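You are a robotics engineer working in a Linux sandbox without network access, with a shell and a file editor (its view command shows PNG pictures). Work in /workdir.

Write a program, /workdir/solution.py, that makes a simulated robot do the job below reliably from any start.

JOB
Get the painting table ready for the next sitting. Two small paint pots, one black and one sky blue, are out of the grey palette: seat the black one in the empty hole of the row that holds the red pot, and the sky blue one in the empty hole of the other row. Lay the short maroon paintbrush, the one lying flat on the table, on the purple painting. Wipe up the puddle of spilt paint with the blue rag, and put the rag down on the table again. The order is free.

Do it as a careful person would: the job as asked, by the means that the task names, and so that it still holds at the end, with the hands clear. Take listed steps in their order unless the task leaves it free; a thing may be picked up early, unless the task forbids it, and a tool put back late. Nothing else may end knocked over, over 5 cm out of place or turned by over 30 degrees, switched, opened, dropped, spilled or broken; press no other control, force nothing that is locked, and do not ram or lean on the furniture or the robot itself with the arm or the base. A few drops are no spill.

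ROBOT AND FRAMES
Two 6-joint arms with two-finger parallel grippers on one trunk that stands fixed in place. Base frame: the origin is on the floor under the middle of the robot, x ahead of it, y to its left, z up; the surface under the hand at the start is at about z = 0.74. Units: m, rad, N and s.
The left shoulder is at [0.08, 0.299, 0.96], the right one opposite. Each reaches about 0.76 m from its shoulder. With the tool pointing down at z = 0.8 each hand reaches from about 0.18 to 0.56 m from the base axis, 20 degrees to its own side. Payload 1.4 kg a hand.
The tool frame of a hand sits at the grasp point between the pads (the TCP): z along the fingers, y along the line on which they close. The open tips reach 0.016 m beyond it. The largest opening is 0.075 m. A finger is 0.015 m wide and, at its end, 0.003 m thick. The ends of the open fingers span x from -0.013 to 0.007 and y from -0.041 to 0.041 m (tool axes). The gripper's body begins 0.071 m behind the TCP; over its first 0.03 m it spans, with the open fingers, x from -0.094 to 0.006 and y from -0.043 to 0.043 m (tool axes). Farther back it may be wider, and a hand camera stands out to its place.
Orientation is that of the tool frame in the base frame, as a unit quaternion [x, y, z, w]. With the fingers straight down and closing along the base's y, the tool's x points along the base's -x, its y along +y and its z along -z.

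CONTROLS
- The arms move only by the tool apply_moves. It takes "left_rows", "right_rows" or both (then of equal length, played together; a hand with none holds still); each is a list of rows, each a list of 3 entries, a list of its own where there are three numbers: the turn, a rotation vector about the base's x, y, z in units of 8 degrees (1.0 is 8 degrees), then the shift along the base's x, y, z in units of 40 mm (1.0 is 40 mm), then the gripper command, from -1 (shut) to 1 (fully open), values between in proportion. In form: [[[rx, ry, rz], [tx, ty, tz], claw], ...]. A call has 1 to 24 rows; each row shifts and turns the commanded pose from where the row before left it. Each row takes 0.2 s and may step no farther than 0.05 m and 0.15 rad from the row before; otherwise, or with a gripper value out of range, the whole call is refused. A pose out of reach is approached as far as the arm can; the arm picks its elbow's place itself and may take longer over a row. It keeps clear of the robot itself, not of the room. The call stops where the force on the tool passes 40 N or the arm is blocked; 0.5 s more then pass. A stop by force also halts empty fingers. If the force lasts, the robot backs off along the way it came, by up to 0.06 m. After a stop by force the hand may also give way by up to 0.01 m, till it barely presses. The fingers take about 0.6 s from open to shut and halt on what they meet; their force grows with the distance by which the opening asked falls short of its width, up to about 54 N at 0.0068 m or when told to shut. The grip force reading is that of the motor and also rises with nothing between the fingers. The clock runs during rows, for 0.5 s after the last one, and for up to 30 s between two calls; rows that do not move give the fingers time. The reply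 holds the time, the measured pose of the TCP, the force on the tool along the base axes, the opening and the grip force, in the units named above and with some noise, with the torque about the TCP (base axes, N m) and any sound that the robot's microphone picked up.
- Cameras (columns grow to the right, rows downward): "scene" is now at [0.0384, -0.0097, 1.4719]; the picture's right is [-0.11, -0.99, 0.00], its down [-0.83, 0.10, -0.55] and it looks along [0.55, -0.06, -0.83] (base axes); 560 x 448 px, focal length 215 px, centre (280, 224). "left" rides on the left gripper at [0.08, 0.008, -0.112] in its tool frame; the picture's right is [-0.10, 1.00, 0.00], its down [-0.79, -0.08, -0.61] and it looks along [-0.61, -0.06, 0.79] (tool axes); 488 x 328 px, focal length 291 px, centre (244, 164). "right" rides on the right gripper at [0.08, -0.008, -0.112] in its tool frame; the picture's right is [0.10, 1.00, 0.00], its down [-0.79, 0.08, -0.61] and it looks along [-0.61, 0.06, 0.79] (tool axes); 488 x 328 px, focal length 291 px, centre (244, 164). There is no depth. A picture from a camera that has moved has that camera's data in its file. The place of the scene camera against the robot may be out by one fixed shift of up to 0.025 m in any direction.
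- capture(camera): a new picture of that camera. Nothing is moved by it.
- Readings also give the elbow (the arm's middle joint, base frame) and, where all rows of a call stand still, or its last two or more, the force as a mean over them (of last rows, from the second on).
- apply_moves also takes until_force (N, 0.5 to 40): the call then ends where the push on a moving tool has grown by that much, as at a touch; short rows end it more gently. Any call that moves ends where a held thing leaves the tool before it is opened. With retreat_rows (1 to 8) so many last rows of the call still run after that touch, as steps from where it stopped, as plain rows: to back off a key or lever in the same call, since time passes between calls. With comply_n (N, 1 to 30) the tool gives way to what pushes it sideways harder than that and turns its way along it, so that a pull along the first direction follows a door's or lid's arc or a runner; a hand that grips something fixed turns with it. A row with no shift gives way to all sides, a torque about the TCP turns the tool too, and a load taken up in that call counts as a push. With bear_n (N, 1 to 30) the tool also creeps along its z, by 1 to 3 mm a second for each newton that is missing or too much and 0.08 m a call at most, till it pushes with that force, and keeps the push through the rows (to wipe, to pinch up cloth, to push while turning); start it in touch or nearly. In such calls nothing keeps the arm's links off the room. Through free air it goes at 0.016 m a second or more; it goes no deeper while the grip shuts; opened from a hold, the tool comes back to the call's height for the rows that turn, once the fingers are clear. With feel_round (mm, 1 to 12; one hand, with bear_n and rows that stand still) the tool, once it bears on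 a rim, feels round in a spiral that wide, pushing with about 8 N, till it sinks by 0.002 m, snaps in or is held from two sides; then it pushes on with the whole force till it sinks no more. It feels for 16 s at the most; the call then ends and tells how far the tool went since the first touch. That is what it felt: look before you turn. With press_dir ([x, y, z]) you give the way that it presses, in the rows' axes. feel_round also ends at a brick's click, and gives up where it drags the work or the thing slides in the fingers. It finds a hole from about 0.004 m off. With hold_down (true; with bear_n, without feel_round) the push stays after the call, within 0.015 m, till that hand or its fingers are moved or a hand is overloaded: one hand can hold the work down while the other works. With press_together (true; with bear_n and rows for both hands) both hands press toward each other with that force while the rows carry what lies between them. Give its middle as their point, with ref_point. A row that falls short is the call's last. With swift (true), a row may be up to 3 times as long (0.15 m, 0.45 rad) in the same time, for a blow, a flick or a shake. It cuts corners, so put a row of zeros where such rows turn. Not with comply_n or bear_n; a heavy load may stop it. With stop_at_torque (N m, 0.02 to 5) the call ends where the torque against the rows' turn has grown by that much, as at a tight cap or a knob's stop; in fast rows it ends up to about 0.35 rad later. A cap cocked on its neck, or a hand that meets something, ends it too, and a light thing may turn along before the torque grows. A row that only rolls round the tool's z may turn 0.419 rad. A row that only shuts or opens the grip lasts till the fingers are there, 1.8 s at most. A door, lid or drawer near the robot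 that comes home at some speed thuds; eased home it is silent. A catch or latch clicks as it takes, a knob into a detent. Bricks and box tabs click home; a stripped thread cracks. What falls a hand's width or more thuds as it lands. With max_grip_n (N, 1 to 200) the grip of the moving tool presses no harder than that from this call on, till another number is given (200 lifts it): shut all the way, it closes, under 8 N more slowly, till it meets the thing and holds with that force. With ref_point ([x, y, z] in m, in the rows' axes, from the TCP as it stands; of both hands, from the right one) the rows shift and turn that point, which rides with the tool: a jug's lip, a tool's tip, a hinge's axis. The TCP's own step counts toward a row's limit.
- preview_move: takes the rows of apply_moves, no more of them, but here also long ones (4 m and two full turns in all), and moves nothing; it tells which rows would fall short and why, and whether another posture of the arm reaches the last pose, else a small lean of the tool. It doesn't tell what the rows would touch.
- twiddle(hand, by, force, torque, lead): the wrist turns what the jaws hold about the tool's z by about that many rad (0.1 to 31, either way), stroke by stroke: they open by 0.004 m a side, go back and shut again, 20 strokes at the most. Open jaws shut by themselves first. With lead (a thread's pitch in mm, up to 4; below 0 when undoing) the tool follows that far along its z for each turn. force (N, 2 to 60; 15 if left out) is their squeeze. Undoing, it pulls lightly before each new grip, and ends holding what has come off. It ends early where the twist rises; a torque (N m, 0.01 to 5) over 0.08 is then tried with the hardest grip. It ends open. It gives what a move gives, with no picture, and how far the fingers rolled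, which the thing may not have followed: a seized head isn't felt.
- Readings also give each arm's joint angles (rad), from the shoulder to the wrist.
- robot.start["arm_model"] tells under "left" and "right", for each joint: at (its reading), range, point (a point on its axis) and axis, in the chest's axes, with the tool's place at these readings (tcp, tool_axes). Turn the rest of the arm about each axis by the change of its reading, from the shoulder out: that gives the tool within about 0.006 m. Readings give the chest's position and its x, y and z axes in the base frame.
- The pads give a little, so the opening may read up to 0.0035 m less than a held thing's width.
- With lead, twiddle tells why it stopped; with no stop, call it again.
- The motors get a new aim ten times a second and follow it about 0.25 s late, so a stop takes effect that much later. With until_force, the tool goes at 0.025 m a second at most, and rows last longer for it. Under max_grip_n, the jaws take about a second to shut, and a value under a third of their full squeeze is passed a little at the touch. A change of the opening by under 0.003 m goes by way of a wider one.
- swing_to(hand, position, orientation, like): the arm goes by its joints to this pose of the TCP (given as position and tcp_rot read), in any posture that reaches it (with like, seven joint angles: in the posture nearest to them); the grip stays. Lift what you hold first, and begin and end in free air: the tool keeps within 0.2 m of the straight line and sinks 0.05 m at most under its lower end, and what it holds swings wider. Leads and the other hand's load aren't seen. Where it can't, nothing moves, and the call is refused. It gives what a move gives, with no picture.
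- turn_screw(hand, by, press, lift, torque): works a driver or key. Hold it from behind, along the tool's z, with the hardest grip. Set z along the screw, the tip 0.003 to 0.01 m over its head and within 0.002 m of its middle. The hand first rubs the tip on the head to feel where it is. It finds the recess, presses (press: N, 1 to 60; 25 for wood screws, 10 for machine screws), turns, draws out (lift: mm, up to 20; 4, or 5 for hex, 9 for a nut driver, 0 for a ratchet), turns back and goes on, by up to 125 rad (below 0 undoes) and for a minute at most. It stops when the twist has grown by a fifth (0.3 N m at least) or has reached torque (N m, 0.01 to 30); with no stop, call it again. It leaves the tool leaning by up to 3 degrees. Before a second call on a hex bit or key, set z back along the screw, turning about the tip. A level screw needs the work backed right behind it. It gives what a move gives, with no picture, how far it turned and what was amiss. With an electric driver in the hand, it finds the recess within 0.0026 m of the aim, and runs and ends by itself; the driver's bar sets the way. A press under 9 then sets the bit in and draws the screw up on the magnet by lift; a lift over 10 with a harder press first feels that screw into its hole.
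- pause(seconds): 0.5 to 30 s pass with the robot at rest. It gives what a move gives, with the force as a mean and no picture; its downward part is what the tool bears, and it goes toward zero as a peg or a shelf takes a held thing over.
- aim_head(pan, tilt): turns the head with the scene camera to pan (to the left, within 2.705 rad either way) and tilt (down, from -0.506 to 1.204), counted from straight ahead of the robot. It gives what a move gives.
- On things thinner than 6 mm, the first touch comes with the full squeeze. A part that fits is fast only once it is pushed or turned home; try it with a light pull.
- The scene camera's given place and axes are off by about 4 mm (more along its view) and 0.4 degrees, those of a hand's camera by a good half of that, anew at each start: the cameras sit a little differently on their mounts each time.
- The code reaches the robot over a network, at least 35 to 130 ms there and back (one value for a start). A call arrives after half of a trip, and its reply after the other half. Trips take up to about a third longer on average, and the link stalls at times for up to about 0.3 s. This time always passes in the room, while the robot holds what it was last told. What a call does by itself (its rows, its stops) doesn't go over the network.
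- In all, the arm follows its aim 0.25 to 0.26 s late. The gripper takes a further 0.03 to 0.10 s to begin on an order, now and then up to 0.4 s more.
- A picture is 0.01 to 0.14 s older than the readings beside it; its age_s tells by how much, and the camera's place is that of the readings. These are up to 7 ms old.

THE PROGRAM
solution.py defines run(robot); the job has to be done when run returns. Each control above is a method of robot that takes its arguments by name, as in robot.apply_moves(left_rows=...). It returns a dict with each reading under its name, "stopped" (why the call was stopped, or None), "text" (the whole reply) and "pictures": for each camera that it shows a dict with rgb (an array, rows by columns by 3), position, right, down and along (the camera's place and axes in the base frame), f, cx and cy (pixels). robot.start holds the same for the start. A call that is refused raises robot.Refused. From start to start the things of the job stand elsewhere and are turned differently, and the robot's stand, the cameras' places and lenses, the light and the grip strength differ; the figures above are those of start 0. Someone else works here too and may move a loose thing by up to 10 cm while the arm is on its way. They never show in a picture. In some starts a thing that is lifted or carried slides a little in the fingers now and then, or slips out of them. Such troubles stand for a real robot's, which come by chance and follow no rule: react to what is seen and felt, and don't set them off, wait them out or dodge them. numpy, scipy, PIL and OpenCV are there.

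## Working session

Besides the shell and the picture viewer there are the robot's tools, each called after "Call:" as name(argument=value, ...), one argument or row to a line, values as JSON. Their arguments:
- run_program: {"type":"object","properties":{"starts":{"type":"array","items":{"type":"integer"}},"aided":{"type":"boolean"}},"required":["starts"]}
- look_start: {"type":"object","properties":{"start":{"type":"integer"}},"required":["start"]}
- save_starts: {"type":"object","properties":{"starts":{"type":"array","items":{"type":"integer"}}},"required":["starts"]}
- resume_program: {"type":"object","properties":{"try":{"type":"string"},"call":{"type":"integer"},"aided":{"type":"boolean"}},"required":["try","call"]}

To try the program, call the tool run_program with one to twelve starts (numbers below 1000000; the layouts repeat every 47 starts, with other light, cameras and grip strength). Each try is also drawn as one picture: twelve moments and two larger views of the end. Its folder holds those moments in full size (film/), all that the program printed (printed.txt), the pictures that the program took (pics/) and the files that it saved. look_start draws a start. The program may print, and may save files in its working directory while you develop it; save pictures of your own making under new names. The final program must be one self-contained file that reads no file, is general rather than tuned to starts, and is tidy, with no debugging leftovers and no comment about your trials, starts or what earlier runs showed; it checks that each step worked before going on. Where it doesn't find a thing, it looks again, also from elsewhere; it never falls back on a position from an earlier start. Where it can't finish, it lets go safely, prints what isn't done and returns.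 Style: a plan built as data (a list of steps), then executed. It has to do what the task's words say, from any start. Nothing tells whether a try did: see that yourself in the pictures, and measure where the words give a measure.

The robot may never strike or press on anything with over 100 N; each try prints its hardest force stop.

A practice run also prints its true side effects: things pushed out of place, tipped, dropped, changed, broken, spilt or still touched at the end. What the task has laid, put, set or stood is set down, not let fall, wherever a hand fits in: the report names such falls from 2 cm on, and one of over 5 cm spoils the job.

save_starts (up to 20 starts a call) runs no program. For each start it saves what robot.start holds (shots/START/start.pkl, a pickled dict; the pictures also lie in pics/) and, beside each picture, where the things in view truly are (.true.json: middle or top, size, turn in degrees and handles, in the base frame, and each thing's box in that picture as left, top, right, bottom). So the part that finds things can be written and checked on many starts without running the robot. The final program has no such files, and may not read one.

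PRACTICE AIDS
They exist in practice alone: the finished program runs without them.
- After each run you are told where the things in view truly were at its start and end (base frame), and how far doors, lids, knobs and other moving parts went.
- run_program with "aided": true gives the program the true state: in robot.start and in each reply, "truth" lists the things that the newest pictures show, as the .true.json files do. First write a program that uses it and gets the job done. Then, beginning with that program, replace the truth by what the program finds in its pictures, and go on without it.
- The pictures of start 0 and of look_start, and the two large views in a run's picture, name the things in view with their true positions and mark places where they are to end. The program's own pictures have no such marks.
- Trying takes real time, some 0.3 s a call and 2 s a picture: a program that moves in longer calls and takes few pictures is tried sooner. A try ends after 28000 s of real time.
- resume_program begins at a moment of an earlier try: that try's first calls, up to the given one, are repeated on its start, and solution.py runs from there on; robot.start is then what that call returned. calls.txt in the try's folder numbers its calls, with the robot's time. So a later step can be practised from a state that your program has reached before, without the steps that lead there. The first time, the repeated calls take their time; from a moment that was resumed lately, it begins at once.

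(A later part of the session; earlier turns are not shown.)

Call:
run_program(
  starts=[0,4],
  aided=true,
)

```text
start 0: the program ran to its end; ended at 166 s after 104 calls; force stops 0; side effects: none; picture: runs/011_start0/film.png
truly, at the start (base frame, m): black paint pot middle [0.273, 0.282, 0.748], turned -115.0 degrees; near right palette socket top [0.541, 0.361, 0.743], turned 180.0 degrees; sky blue paint pot middle [0.369, 0.281, 0.748], turned 10.0 degrees; far right palette socket top [0.54, 0.319, 0.743], turned 180.0 degrees; short maroon paintbrush middle [0.325, 0.19, 0.744], turned 154.0 degrees; painted canvas panel middle [0.656, 0.0, 0.742], turned 21.0 degrees; paint rag middle [0.517, 0.529, 0.749]; painting table top [0.569, 0.315, 0.74], turned 180.0 degrees; mauve paint pot middle [0.582, 0.318, 0.751], turned 5.0 degrees; grey paint pot middle [0.583, 0.36, 0.751], turned -32.0 degrees; pink paint pot middle [0.624, 0.317, 0.751], turned -32.0 degrees; red paint pot middle [0.625, 0.359, 0.751], turned -69.0 degrees; paint palette middle [0.646, 0.338, 0.748], turned 179.0 degrees
truly, at the end (base frame, m): black paint pot middle [0.273, 0.282, 0.748], turned -115.0 degrees; near right palette socket top [0.541, 0.361, 0.743], turned 180.0 degrees; sky blue paint pot middle [0.368, 0.281, 0.748], turned 18.0 degrees; far right palette socket top [0.54, 0.319, 0.743], turned 180.0 degrees; short maroon paintbrush middle [0.325, 0.19, 0.744], turned 154.0 degrees; painted canvas panel middle [0.656, 0.0, 0.742], turned 21.0 degrees; paint rag middle [0.517, 0.529, 0.749]; painting table top [0.569, 0.315, 0.74], turned 180.0 degrees
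seat the black pot in the red pot's row: the pot stands out of this grasp's reach
seat the black pot in the red pot's row: the pot stands out of this grasp's reach
seat the sky blue pot in the other row: the palette is not where it was seen
seat the sky blue pot in the other row: the palette is not where it was seen

start 4: the program ran to its end; ended at 359 s after 320 calls; force stops 0; side effects: none; picture: runs/011_start4/film.png
truly, at the start (base frame, m): black paint pot middle [0.477, 0.032, 0.748], turned -145.0 degrees; near right palette socket top [0.638, -0.056, 0.743], turned 135.0 degrees; sky blue paint pot middle [0.357, 0.057, 0.748], turned 53.0 degrees; far right palette socket top [0.608, -0.085, 0.743], turned 135.0 degrees; short maroon paintbrush middle [0.322, -0.181, 0.744], turned 145.0 degrees; painted canvas panel middle [0.585, -0.465, 0.742], turned 55.0 degrees; paint rag middle [0.74, 0.08, 0.749]; painting table top [0.625, -0.109, 0.74], turned 135.0 degrees; tablet middle [0.571, 0.541, 1.034], turned 137.0 degrees; mauve paint pot middle [0.637, -0.116, 0.751], turned -40.0 degrees; pink paint pot middle [0.666, -0.146, 0.751], turned -77.0 degrees; grey paint pot middle [0.667, -0.087, 0.751], turned -77.0 degrees; ice blue paint pot middle [0.695, -0.176, 0.751], turned 71.0 degrees; paint palette middle [0.695, -0.147, 0.748], turned 134.0 degrees; red paint pot middle [0.696, -0.117, 0.751], turned -114.0 degrees; coral paint pot middle [0.725, -0.147, 0.751], turned -40.0 degrees
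truly, at the end (base frame, m): black paint pot middle [0.632, -0.057, 0.751], turned -177.0 degrees; near right palette socket top [0.632, -0.057, 0.743], turned 134.0 degrees; sky blue paint pot middle [0.601, -0.086, 0.751], turned 6.0 degrees; far right palette socket top [0.601, -0.086, 0.743], turned 134.0 degrees; short maroon paintbrush middle [0.322, -0.181, 0.744], turned 145.0 degrees; painted canvas panel middle [0.585, -0.465, 0.742], turned 55.0 degrees; paint rag middle [0.74, 0.08, 0.749]; painting table top [0.625, -0.109, 0.74], turned 135.0 degrees; tablet middle [0.571, 0.541, 1.034], turned 137.0 degrees
seat the black pot in the red pot's row: the pot does not go into its hole
seat the sky blue pot in the other row: the pot does not go into its hole
```

```bash
cd /workdir && for r in $(ls -d runs/* | tail -2); do echo $r; grep -v '  held' $r/trace.txt | head -90; done
```

```text
runs/011_start0
 20.6 c10    camoff [-1.0 1.2 -4.8]
 20.6 c10  p1 palette [-1.2 -0.9 -1.6][-12.9 -14.1 2.5] 0.86 368 298
 20.6 c10 shift [0.1 7.0 12.1]
 27.8 c15 plan [275.0 283.0 755.0] [543.4 364.0 763.5] ('left', 'h-0.68 t0.21 l0.00', 'h0.63 t0.21 l0.00')
 40.2 c19    camoff [-1.1 2.0 -4.7]
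 40.2 c19  p3 pot [271.5 285.1 752.7][0.9 -1.5] 96 93 1.24
 40.2 c19 PRINT seat the black pot in the red pot's row: the pot stands out of this grasp's reach
 41.7 c20 grip 0.07 -> 0.07 0.1 [266.8 290.5 840.1]
 49.6 c26 plan [275.0 283.0 755.0] [543.5 363.8 763.5] ('left', 'h-0.68 t0.21 l0.00', 'h0.63 t0.21 l0.00')
 62.0 c30  p5 pot [271.7 284.1 752.6][1.1 -1.1] 96 92 1.24
 62.0 c30 PRINT seat the black pot in the red pot's row: the pot stands out of this grasp's reach
 63.5 c31 grip 0.07 -> 0.0701 0.1 [268.7 289.8 839.2]
 71.4 c37 plan [367.0 279.0 755.0] [539.8 322.1 763.5] ('left', 'h-0.07 t0.14 l0.00', 'h0.65 t0.14 l0.00')
 85.8 c41  p7 pot [367.8 283.8 753.2][1.7 -0.8] 96 96 1.27
 86.9 c43  p8 pot [368.6 283.3 752.3][0.9 -1.6] 96 96 1.27
 89.5 c46 settle [367.1 283.4 778.3] err [-1.7 0.8 -0.8] lag [-2.0 0.7 -0.8]
 89.5 c47  p9 pot [368.7 281.7 753.2][1.6 -1.3] 96 96 1.30
 91.4 c49 settle [368.5 281.7 761.3] err [-0.2 -0.5 0.2] lag [-2.9 0.5 2.1]
 91.4 c50  p10 pot [369.1 280.2 753.0][1.2 -1.4] 96 96 1.21
 94.7 c51 grip 0 -> 0.0357 16.6 [370.0 282.0 761.1]
 95.6 c53  p11 pot [367.8 281.7 785.9][1.6 -1.7] 54 53 0.00
 98.1 c55  p12 pot [507.0 296.9 792.6][3.0 -0.0] 55 35 0.00
 98.1 c55  p12 palette None 0.77 41 30
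 98.1 c55 PRINT seat the sky blue pot in the other row: the palette is not where it was seen
108.7 c64 touch [368.3 281.2 761.5] err [-0.2 -0.7 0.2] lag [0.8 -0.3 10.2]
110.9 c65 grip 0.046799999999999994 -> 0.0468 0.1 [367.6 280.9 762.4]
119.2 c71 plan [365.0 279.0 755.0] [539.8 321.8 763.5] ('left', 'h-0.07 t0.14 l0.00', 'h0.65 t0.14 l0.00')
134.3 c75  p14 pot [365.9 283.8 752.3][1.1 -1.5] 96 96 1.27
135.4 c77  p15 pot [366.6 284.0 753.0][1.3 -1.8] 96 96 1.28
137.2 c79 settle [365.1 284.1 779.0] err [-0.5 1.3 -0.6] lag [0.6 0.8 4.1]
137.2 c80  p16 pot [366.8 282.6 753.0][1.5 -1.6] 96 96 1.28
138.4 c81 settle [366.6 282.7 761.1] err [0.2 1.2 -0.2] lag [0.8 2.1 3.9]
138.4 c82  p17 pot [367.2 280.8 753.0][1.7 -1.9] 96 96 1.25
139.3 c83 settle [367.0 280.8 761.0] err [-1.2 0.0 -1.4] lag [-0.3 2.1 2.4]
139.3 c84  p18 pot [367.5 280.8 753.0][2.1 -1.9] 96 96 1.18
142.2 c85 grip 0 -> 0.0347 16.4 [366.0 280.5 757.8]
143.2 c87  p19 pot [363.4 279.1 784.0][2.1 -0.9] 48 45 0.00
145.7 c89  p20 pot [508.1 296.8 789.9][10.1 6.1] 49 43 0.00
145.7 c89  p20 palette None 0.70 47 26
145.7 c89 PRINT seat the sky blue pot in the other row: the palette is not where it was seen
156.7 c99 touch [365.8 280.8 759.6] err [1.1 -0.1 -2.6] lag [3.9 1.2 10.4]
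158.5 c100 grip 0.046700000000000005 -> 0.0468 0.1 [366.5 281.0 758.1]
runs/011_start4
 19.6 c10    camoff [1.0 -0.3 -3.0]
 19.6 c10  p1 palette [-1.9 1.3 1.1][-2.5 6.6 -0.9] 0.93 317 260
 19.6 c10 shift [1.3 -8.4 0.0]
 28.4 c15 plan [479.0 37.0 755.0] [641.2 -55.7 763.5] ('right', 'h0.68 t0.77 l0.00', 'h-0.00 t0.77 l0.00')
 41.1 c19    camoff None
 41.1 c19  p3 pot [480.0 42.1 760.0][-1.2 -3.4] 96 66 1.10
 42.2 c21  p4 pot [477.4 41.5 760.1][-0.7 -3.2] 96 67 1.15
 43.3 c22 settle [468.3 34.2 783.3] err [-0.1 -0.2 -0.7] lag [-1.6 -2.8 2.8]
 43.3 c23  p5 pot [477.2 42.7 760.6][-0.2 -2.0] 96 63 1.20
 44.4 c24 settle [473.5 39.7 767.1] err [0.4 -0.3 -0.6] lag [-1.1 -3.1 2.2]
 44.4 c25  p6 pot [474.9 39.9 761.0][-0.2 -2.9] 96 73 1.21
 47.0 c28 settle [471.2 36.9 767.5] err [0.1 0.1 -2.2] lag [3.0 1.3 -1.9]
 47.0 c29  p7 pot [475.9 40.0 761.6][-0.0 -2.7] 96 72 1.16
 49.5 c32 settle [472.1 36.9 768.0] err [-2.2 -1.7 -2.7] lag [-1.5 -2.1 -8.7]
 49.5 c33  p8 pot [475.8 39.1 761.7][0.1 -2.5] 96 73 1.19
 52.5 c34 grip 0 -> 0.037 16.0 [469.5 34.8 765.8]
 53.4 c36  p9 pot [474.8 39.1 787.6][0.1 -2.5] 52 46 0.00
 56.2 c38  p10 pot [599.2 -53.9 794.4][-3.4 -3.0] 52 31 0.00
 56.2 c38  p10 palette [-2.4 1.5 1.3][-1.4 0.2 -4.1] 0.79 317 227
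 59.7 c40 settle [634.7 -56.2 791.0] err [1.5 -1.3 1.7] lag [2.3 0.8 7.5]
 59.7 c41  p11 pot [644.2 -57.8 791.2][1.5 -5.2] 53 31 0.00
 59.7 c41  p11 palette [-2.5 1.4 0.6][1.8 -1.7 -6.1] 0.80 358 262
 61.7 c43 settle [632.2 -54.4 782.8] err [-0.3 -0.3 0.2] lag [2.7 -0.6 9.0]
 61.7 c44  p12 pot [639.9 -55.5 781.3][1.5 -4.9] 52 28 0.00
 61.7 c44  p12 palette [-2.3 1.3 2.1][4.3 -3.9 -6.5] 0.74 318 200
 62.9 c45 settle [629.7 -51.9 783.3] err [-0.1 0.9 -1.4] lag [2.6 0.3 7.6]
 62.9 c46  p13 pot [637.7 -51.8 780.5][1.6 -4.8] 53 28 0.00
 62.9 c46  p13 palette [-2.3 1.3 1.5][3.4 -3.8 -6.2] 0.74 320 211
 66.1 c48 settle [630.5 -51.9 776.7] err [1.4 1.0 1.5] lag [4.8 2.5 10.6]
 68.7 c50 touch [630.5 -51.9 771.7] err [1.9 1.5 6.1] lag [6.9 4.0 16.2]
 68.7 c51  p14 pot [640.5 -51.0 776.7][0.3 -6.3] 53 28 0.00
 68.7 c51  p14 palette [-2.6 1.5 3.6][-0.0 -2.4 -5.4] 0.75 281 184
 72.0 c54 settle [633.6 -54.2 790.6] err [-1.1 -1.4 -0.3] lag [0.3 1.8 6.6]
 72.0 c55  p15 pot [640.5 -56.0 788.9][1.3 -7.1] 54 27 0.00
 72.0 c55  p15 palette [-2.5 1.4 1.8][1.2 -1.5 -6.2] 0.80 342 237
 73.3 c56 settle [632.8 -55.2 782.7] err [0.1 -0.3 -0.2] lag [0.4 1.5 6.4]
 73.3 c57  p16 pot None 53 26 0.00
 73.3 c57  p16 palette [-2.2 1.1 3.3][2.2 -1.3 -6.7] 0.76 318 198
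 75.3 c59 settle [631.7 -55.6 777.2] err [2.2 0.5 1.4] lag [4.2 2.3 9.9]
 77.9 c61 touch [631.7 -55.6 772.2] err [2.5 1.9 5.7] lag [6.5 4.5 15.2]
 77.9 c62  p17 pot [642.3 -54.8 776.7][0.1 -6.3] 54 27 0.00
 77.9 c62  p17 palette [-2.3 0.4 3.6][5.3 -2.3 -7.1] 0.74 289 167
 80.9 c65 settle [628.0 -53.9 792.3] err [2.1 0.6 8.0] lag [1.5 0.2 4.7]
 80.9 c66  p18 pot [637.8 -51.8 801.3][-4.9 -9.3] 54 35 0.00
 80.9 c66  p18 palette [-2.4 1.3 2.4][2.4 -5.2 -6.5] 0.86 363 269
 83.2 c68 settle [630.3 -54.2 780.5] err [0.8 0.1 -1.0] lag [2.8 1.3 8.2]
 83.2 c69  p19 pot [638.2 -55.5 777.0][-1.5 -7.4] 54 32 0.00
 83.2 c69  p19 palette [-3.5 1.1 2.0][11.0 -3.1 -9.5] 0.75 280 147
 87.0 c73 settle [623.0 -52.3 787.0] err [-2.2 -0.4 2.9] lag [-1.4 -2.2 -6.2]
 87.0 c74  p20 pot None 55 27 0.00
 87.0 c74  p20 palette [-2.8 1.6 1.4][4.3 -3.8 -7.2] 0.80 328 223
 89.8 c77 settle [630.2 -51.5 784.9] err [-0.8 0.1 -0.2] lag [0.7 1.8 5.1]
 89.8 c78  p21 pot [636.8 -52.0 783.6][0.7 -4.7] 53 29 0.00
 89.8 c78  p21 palette [-2.4 1.1 2.5][4.4 -1.2 -6.5] 0.77 323 207
 92.0 c80 settle [629.9 -54.9 776.7] err [1.6 1.4 1.7] lag [3.5 4.7 10.3]
 93.5 c82 touch [629.9 -54.9 771.7] err [2.3 1.7 6.2] lag [6.0 6.5 15.8]
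 93.5 c83  p22 pot [639.6 -54.2 776.6][-0.6 -5.2] 52 26 0.00
 93.5 c83  p22 palette [-2.8 0.7 3.2][8.5 -0.3 -7.9] 0.74 281 151
 95.1 c84 PRINT seat the black pot in the red pot's row: the pot does not go into its hole
105.2 c94 touch [469.9 35.2 765.3] err [1.6 2.4 -0.5] lag [5.7 2.9 12.5]
106.4 c95 grip 0.049 -> 0.0492 0.1 [473.1 36.4 764.2]
116.1 c101 plan [479.0 39.0 755.0] [641.5 -52.8 763.5] ('right', 'h0.68 t0.77 l0.00', 'h0.00 t0.77 l0.00')
128.6 c105  p24 pot [482.4 45.3 760.4][-0.3 -3.2] 96 70 1.16
129.8 c107  p25 pot [479.9 45.3 760.3][-0.2 -2.9] 96 69 1.18
132.5 c110 settle [470.9 38.0 783.4] err [1.8 1.6 1.5] lag [1.1 0.5 4.9]
132.5 c111  p26 pot [481.9 47.0 761.0][2.4 0.1] 96 61 1.22
135.2 c114 settle [478.1 43.9 767.4] err [1.8 1.8 1.4] lag [1.3 1.0 5.8]
135.2 c115  p27 pot [478.2 42.5 761.1][0.1 -2.9] 96 76 1.22
137.8 c118 settle [474.4 39.4 767.5] err [-0.9 -1.1 -2.0] lag [3.0 3.3 -0.1]
137.8 c119  p28 pot [480.0 41.5 762.2][-0.3 -2.7] 96 75 1.14
140.3 c122 settle [476.2 38.4 768.5] err [-2.4 -1.7 -0.9] lag [-4.9 -1.0 -6.2]
140.3 c123  p29 pot [481.1 41.3 762.1][0.0 -2.5] 96 73 1.23
143.2 c124 grip 0 -> 0.0372 16.2 [475.7 36.7 768.9]
144.1 c126  p30 pot [480.3 41.4 787.8][-0.0 -2.7] 55 46 0.00
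146.6 c128  p31 pot [600.2 -48.8 797.5][0.8 -2.4] 54 32 0.00
146.6 c128  p31 palette [-2.6 1.5 0.3][1.2 2.7 -4.6] 0.81 336 254
150.6 c131 settle [632.3 -56.8 794.3] err [-1.2 -1.4 -1.7] lag [-1.3 -1.6 3.6]
150.6 c132  p32 pot [639.9 -56.1 787.4][1.1 -2.0] 56 34 0.00
150.6 c132  p32 palette [-2.7 1.5 -0.3][3.5 -0.3 -6.1] 0.80 340 247
152.5 c134 settle [629.9 -54.0 786.5] err [0.4 0.4 0.3] lag [-1.2 -2.4 4.2]
152.5 c135  p33 pot [639.0 -51.2 781.4][1.1 -1.7] 56 32 0.00
152.5 c135  p33 palette [-2.6 1.6 -0.4][4.1 -1.4 -5.5] 0.78 327 244
154.6 c137 settle [629.5 -53.1 780.2] err [2.3 0.9 2.2] lag [2.4 -0.1 8.8]
159.4 c141 touch [629.5 -53.1 775.2] err [4.0 1.9 2.7] lag [7.3 3.5 16.3]
159.4 c142  p34 pot [642.5 -47.4 773.5][1.2 -2.3] 58 32 0.00
159.4 c142  p34 palette [-2.4 1.5 0.7][3.1 -0.0 -5.3] 0.73 285 193
162.8 c145 settle [630.3 -56.4 794.1] err [-1.3 0.3 -0.1] lag [0.1 2.1 3.6]
162.8 c146  p35 pot [637.7 -54.0 788.7][1.5 -2.3] 56 32 0.00
162.8 c146  p35 palette [-2.7 1.6 -0.6][4.0 2.7 -6.4] 0.81 339 260
164.7 c148 settle [629.7 -57.1 787.1] err [-0.2 0.2 1.1] lag [0.7 3.0 9.1]
```

```bash
cd /workdir && ls && wc -l src/*.py && cat src/a_geom.py
```

```text
__pycache__
dbg.py
e1.py
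e2.py
e3.py
e4.py
e5.py
kin.py
lib0.py
lib1.py
mk.sh
only.py
ov.py
pics
runs
shots
solution.py
src
start0
t.py
tfing.py
tmp
tools.py
tpal.py
tplan.py
tpot.py
tscene.py
  164 src/a_geom.py
  199 src/b_view.py
  230 src/c_find.py
   47 src/d_hide.py
   73 src/d_track.py
  156 src/e_move.py
   89 src/f_plan.py
  281 src/g_job.py
   40 src/z_run.py
 1279 total
"""Gets the painting table ready: seats two pots, lays the brush on the painting, wipes up the spill."""
import copy
import itertools
import math
from dataclasses import dataclass
from functools import cached_property

import cv2
import numpy as np
from scipy import ndimage
from scipy.optimize import minimize
from scipy.spatial.transform import Rotation

# Sizes of the things (m); heights are above the table.
TABLE_Z = 0.74
POT_RIM, POT_FOOT, POT_HEIGHT = 0.019, 0.015, 0.015
CELL_PITCH, HOLE_RADIUS = 0.042, 0.0185
PALETTE_SIZE, PALETTE_TOP, SEATED_RIM = (0.256, 0.089), 0.015, 0.0185
BRUSH_LENGTH, BRUSH_THICKNESS = 0.2, 0.009
PAINTING_SIZE, PAINTING_TOP = (0.349, 0.283), 0.004

# The robot: places in the tool frame, and the plate that carries both arms in the base frame.
MAX_OPENING = 0.075
FINGER_END = np.array([(-16.0, 0, 1.7), (-4.4, 0, 14.5), (5.8, 0, 14.5), (6.5, 2.4, 14.8), (6.3, 5.6, -2.0)]) / 1000
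FINGER_ROOT = np.array([(9, 22, -45), (9, 25, -65), (-45, 0, -35), (9, 0, -70)]) / 1000
HAND_CAMERA = np.array([0.08, 0.0, -0.112])
HAND_BODY = np.array([(0.094, y, -0.12) for y in (-0.02, 0.02)] + [(0.075, 0, -0.095), (0.04, 0, -0.15)]
                     + [(x, y, -0.075) for x in (0.006, -0.094) for y in (-0.05, 0.05)]
                     + [(-0.044 + x, y, -0.17) for x in (-0.035, 0.035) for y in (-0.035, 0.035)])
PLATE_LOW, PLATE_HIGH = np.array([-0.08, -0.42, 0.87]), np.array([0.15, 0.42, 0.9])

UP = np.array([0.0, 0.0, 1.0])


class Trouble(Exception):
    """A step did not come out as planned."""


# ---------------------------------------------------------------- geometry

def turn(vector):
    return Rotation.from_rotvec(vector).as_matrix()


def turn_between(start, end):
    return Rotation.from_matrix(end @ start.T).as_rotvec()


def about(axis, angle):
    c, s = math.cos(angle), math.sin(angle)
    return np.array({"x": [[1, 0, 0], [0, c, -s], [0, s, c]],
                     "y": [[c, 0, s], [0, 1, 0], [-s, 0, c]],
                     "z": [[c, -s, 0], [s, c, 0], [0, 0, 1]]}[axis])


def heading_of(vector):
    return math.atan2(vector[1], vector[0])


def wrapped(angle):
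    return (angle + math.pi) % (2 * math.pi) - math.pi


def towards(heading):
    return np.array([math.cos(heading), math.sin(heading), 0.0])


def flat(vector):
    return np.asarray(vector) * [1.0, 1.0, 0.0]


def at_height(point, height):
    return np.array([point[0], point[1], TABLE_Z + height])


def length(vector):
    return float(np.linalg.norm(vector))


def unit(vectors):
    return vectors / (np.linalg.norm(vectors, axis=-1, keepdims=True) + 1e-12)


def circle(count):
    angles = np.arange(count) * 2 * math.pi / count
    return np.stack([np.cos(angles), np.sin(angles), np.zeros(count)], axis=1)


def tool_axes(heading, tilt=0.0, lean=0.0):
    """Fingers down, tilted forward along the heading and leaning to its left."""
    return about("z", heading) @ about("x", lean) @ about("y", math.pi - tilt)


class Chain:
    """Kinematics of one arm. Joints: heading, shoulder, elbow, wrist pitch, wrist swing, roll."""

    LOW = np.array([-2.5, -1.4, 0.35, -1.2, -1.4, -1.95])
    HIGH = np.array([2.5, 1.95, 2.7, 1.74, 1.4, 1.95])

    def __init__(self, model, chest):
        points, axes = np.array(model["point"]) + chest, np.array(model["axis"])
        centre = points[5] + axes[5] * ((points[4] - points[5]) @ axes[5])
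        self.base = np.array([points[0, 0], points[0, 1], points[1, 2]])
        self.offset = length(flat(points[1] - points[0]))
        self.upper, self.fore = length(points[3] - points[1]), length(points[4] - points[3])
        self.neck = length(centre - points[4])
        self.hand = np.array(model["tool_axes"]) @ (np.array(model["tcp"]) + chest - centre)

    def links(self, joints):
        """Shoulder, elbow, wrist, wrist centre and TCP, and the tool's axes."""
        out, slopes = towards(joints[0]), np.cumsum(joints[1:4])
        points = [self.base + self.offset * out]
        for size, slope in zip((self.upper, self.fore, self.neck), slopes):
            points.append(points[-1] + size * (math.sin(slope) * out + math.cos(slope) * UP))
        axes = about("z", joints[0]) @ about("y", slopes[2]) @ about("x", joints[4]) @ about("z", joints[5])
        return points + [points[-1] + axes @ self.hand], axes

    def pose(self, joints):
        points, axes = self.links(joints)
        return points[-1], axes

    def joints(self, positions, axes):
        """Joint angles for the tool at one or many positions; the elbow is straight where they are too far."""
        x, y, z = np.moveaxis(positions - axes @ self.hand - self.base, -1, 0)
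        heading = np.arctan2(y, x)
        c, s = np.cos(heading), np.sin(heading)
        slope = np.arctan2(c * axes[0, 2] + s * axes[1, 2], axes[2, 2]) % (2 * math.pi)
        across = [c * axes[1, k] - s * axes[0, k] for k in range(3)]
        swing, roll = -np.arcsin(np.clip(across[2], -1, 1)), np.arctan2(across[0], across[1])
        out, up = np.hypot(x, y) - self.offset - self.neck * np.sin(slope), z - self.neck * np.cos(slope)
        bend = (out ** 2 + up ** 2 - self.upper ** 2 - self.fore ** 2) / (2 * self.upper * self.fore)
        elbow = np.arccos(np.clip(bend, -1, 1))
        shoulder = np.arctan2(out, up) - np.arctan2(self.fore * np.sin(elbow), self.upper + self.fore * np.cos(elbow))
        return np.stack([heading, shoulder, elbow, slope - shoulder - elbow, swing, roll], axis=-1)

    def reaches(self, positions, axes, spare=0.0):
        """Whether the joints allow the pose, with some rad to spare, and the hand is clear of plate and table."""
        joints = self.joints(positions, axes)
        body = np.asarray(positions)[..., None, :] + HAND_BODY @ axes.T
        by_plate = (body[..., 0] < PLATE_HIGH[0] + 0.02) & (abs(body[..., 1]) < PLATE_HIGH[1] + 0.02)
        touching = (by_plate & (body[..., 2] < PLATE_HIGH[2] + 0.02)) | (body[..., 2] < TABLE_Z + 0.024)
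        return ((joints > self.LOW + spare) & (joints < self.HIGH - spare)).all(axis=-1) & ~touching.any(axis=-1)

    def above(self, position):
        """A place well over a position; it is drawn in a little where the arm would be stretched."""
        out = flat(position - self.base)
        return at_height(position - unit(out) * 0.35 * max(length(out) - 0.42, 0), 0.15)

    def can_work_at(self, position, axes, spare):
        return self.reaches(np.array([position, position + 0.04 * UP, self.above(position)]), axes, spare).all()

    def level_path(self, start, end):
        """The poses between two, on an arc about the arm's base, with heading, tilt and lean changing evenly."""
        def numbers(position, axes):
            heading, lean, tilt = Rotation.from_matrix(axes @ about("y", -math.pi)).as_euler("ZXY")
            out = flat(position - self.base)
            return np.array([length(out), heading_of(out), position[2], wrapped(heading - heading_of(out)), -tilt, lean])

        def pose_at(share):
            radius, bearing, z, heading, tilt, lean = first + share * (last - first)
            return flat(self.base) + radius * towards(bearing) + z * UP, tool_axes(bearing + heading, tilt, lean)

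        first, last = numbers(*start), numbers(*end)
        return pose_at
```

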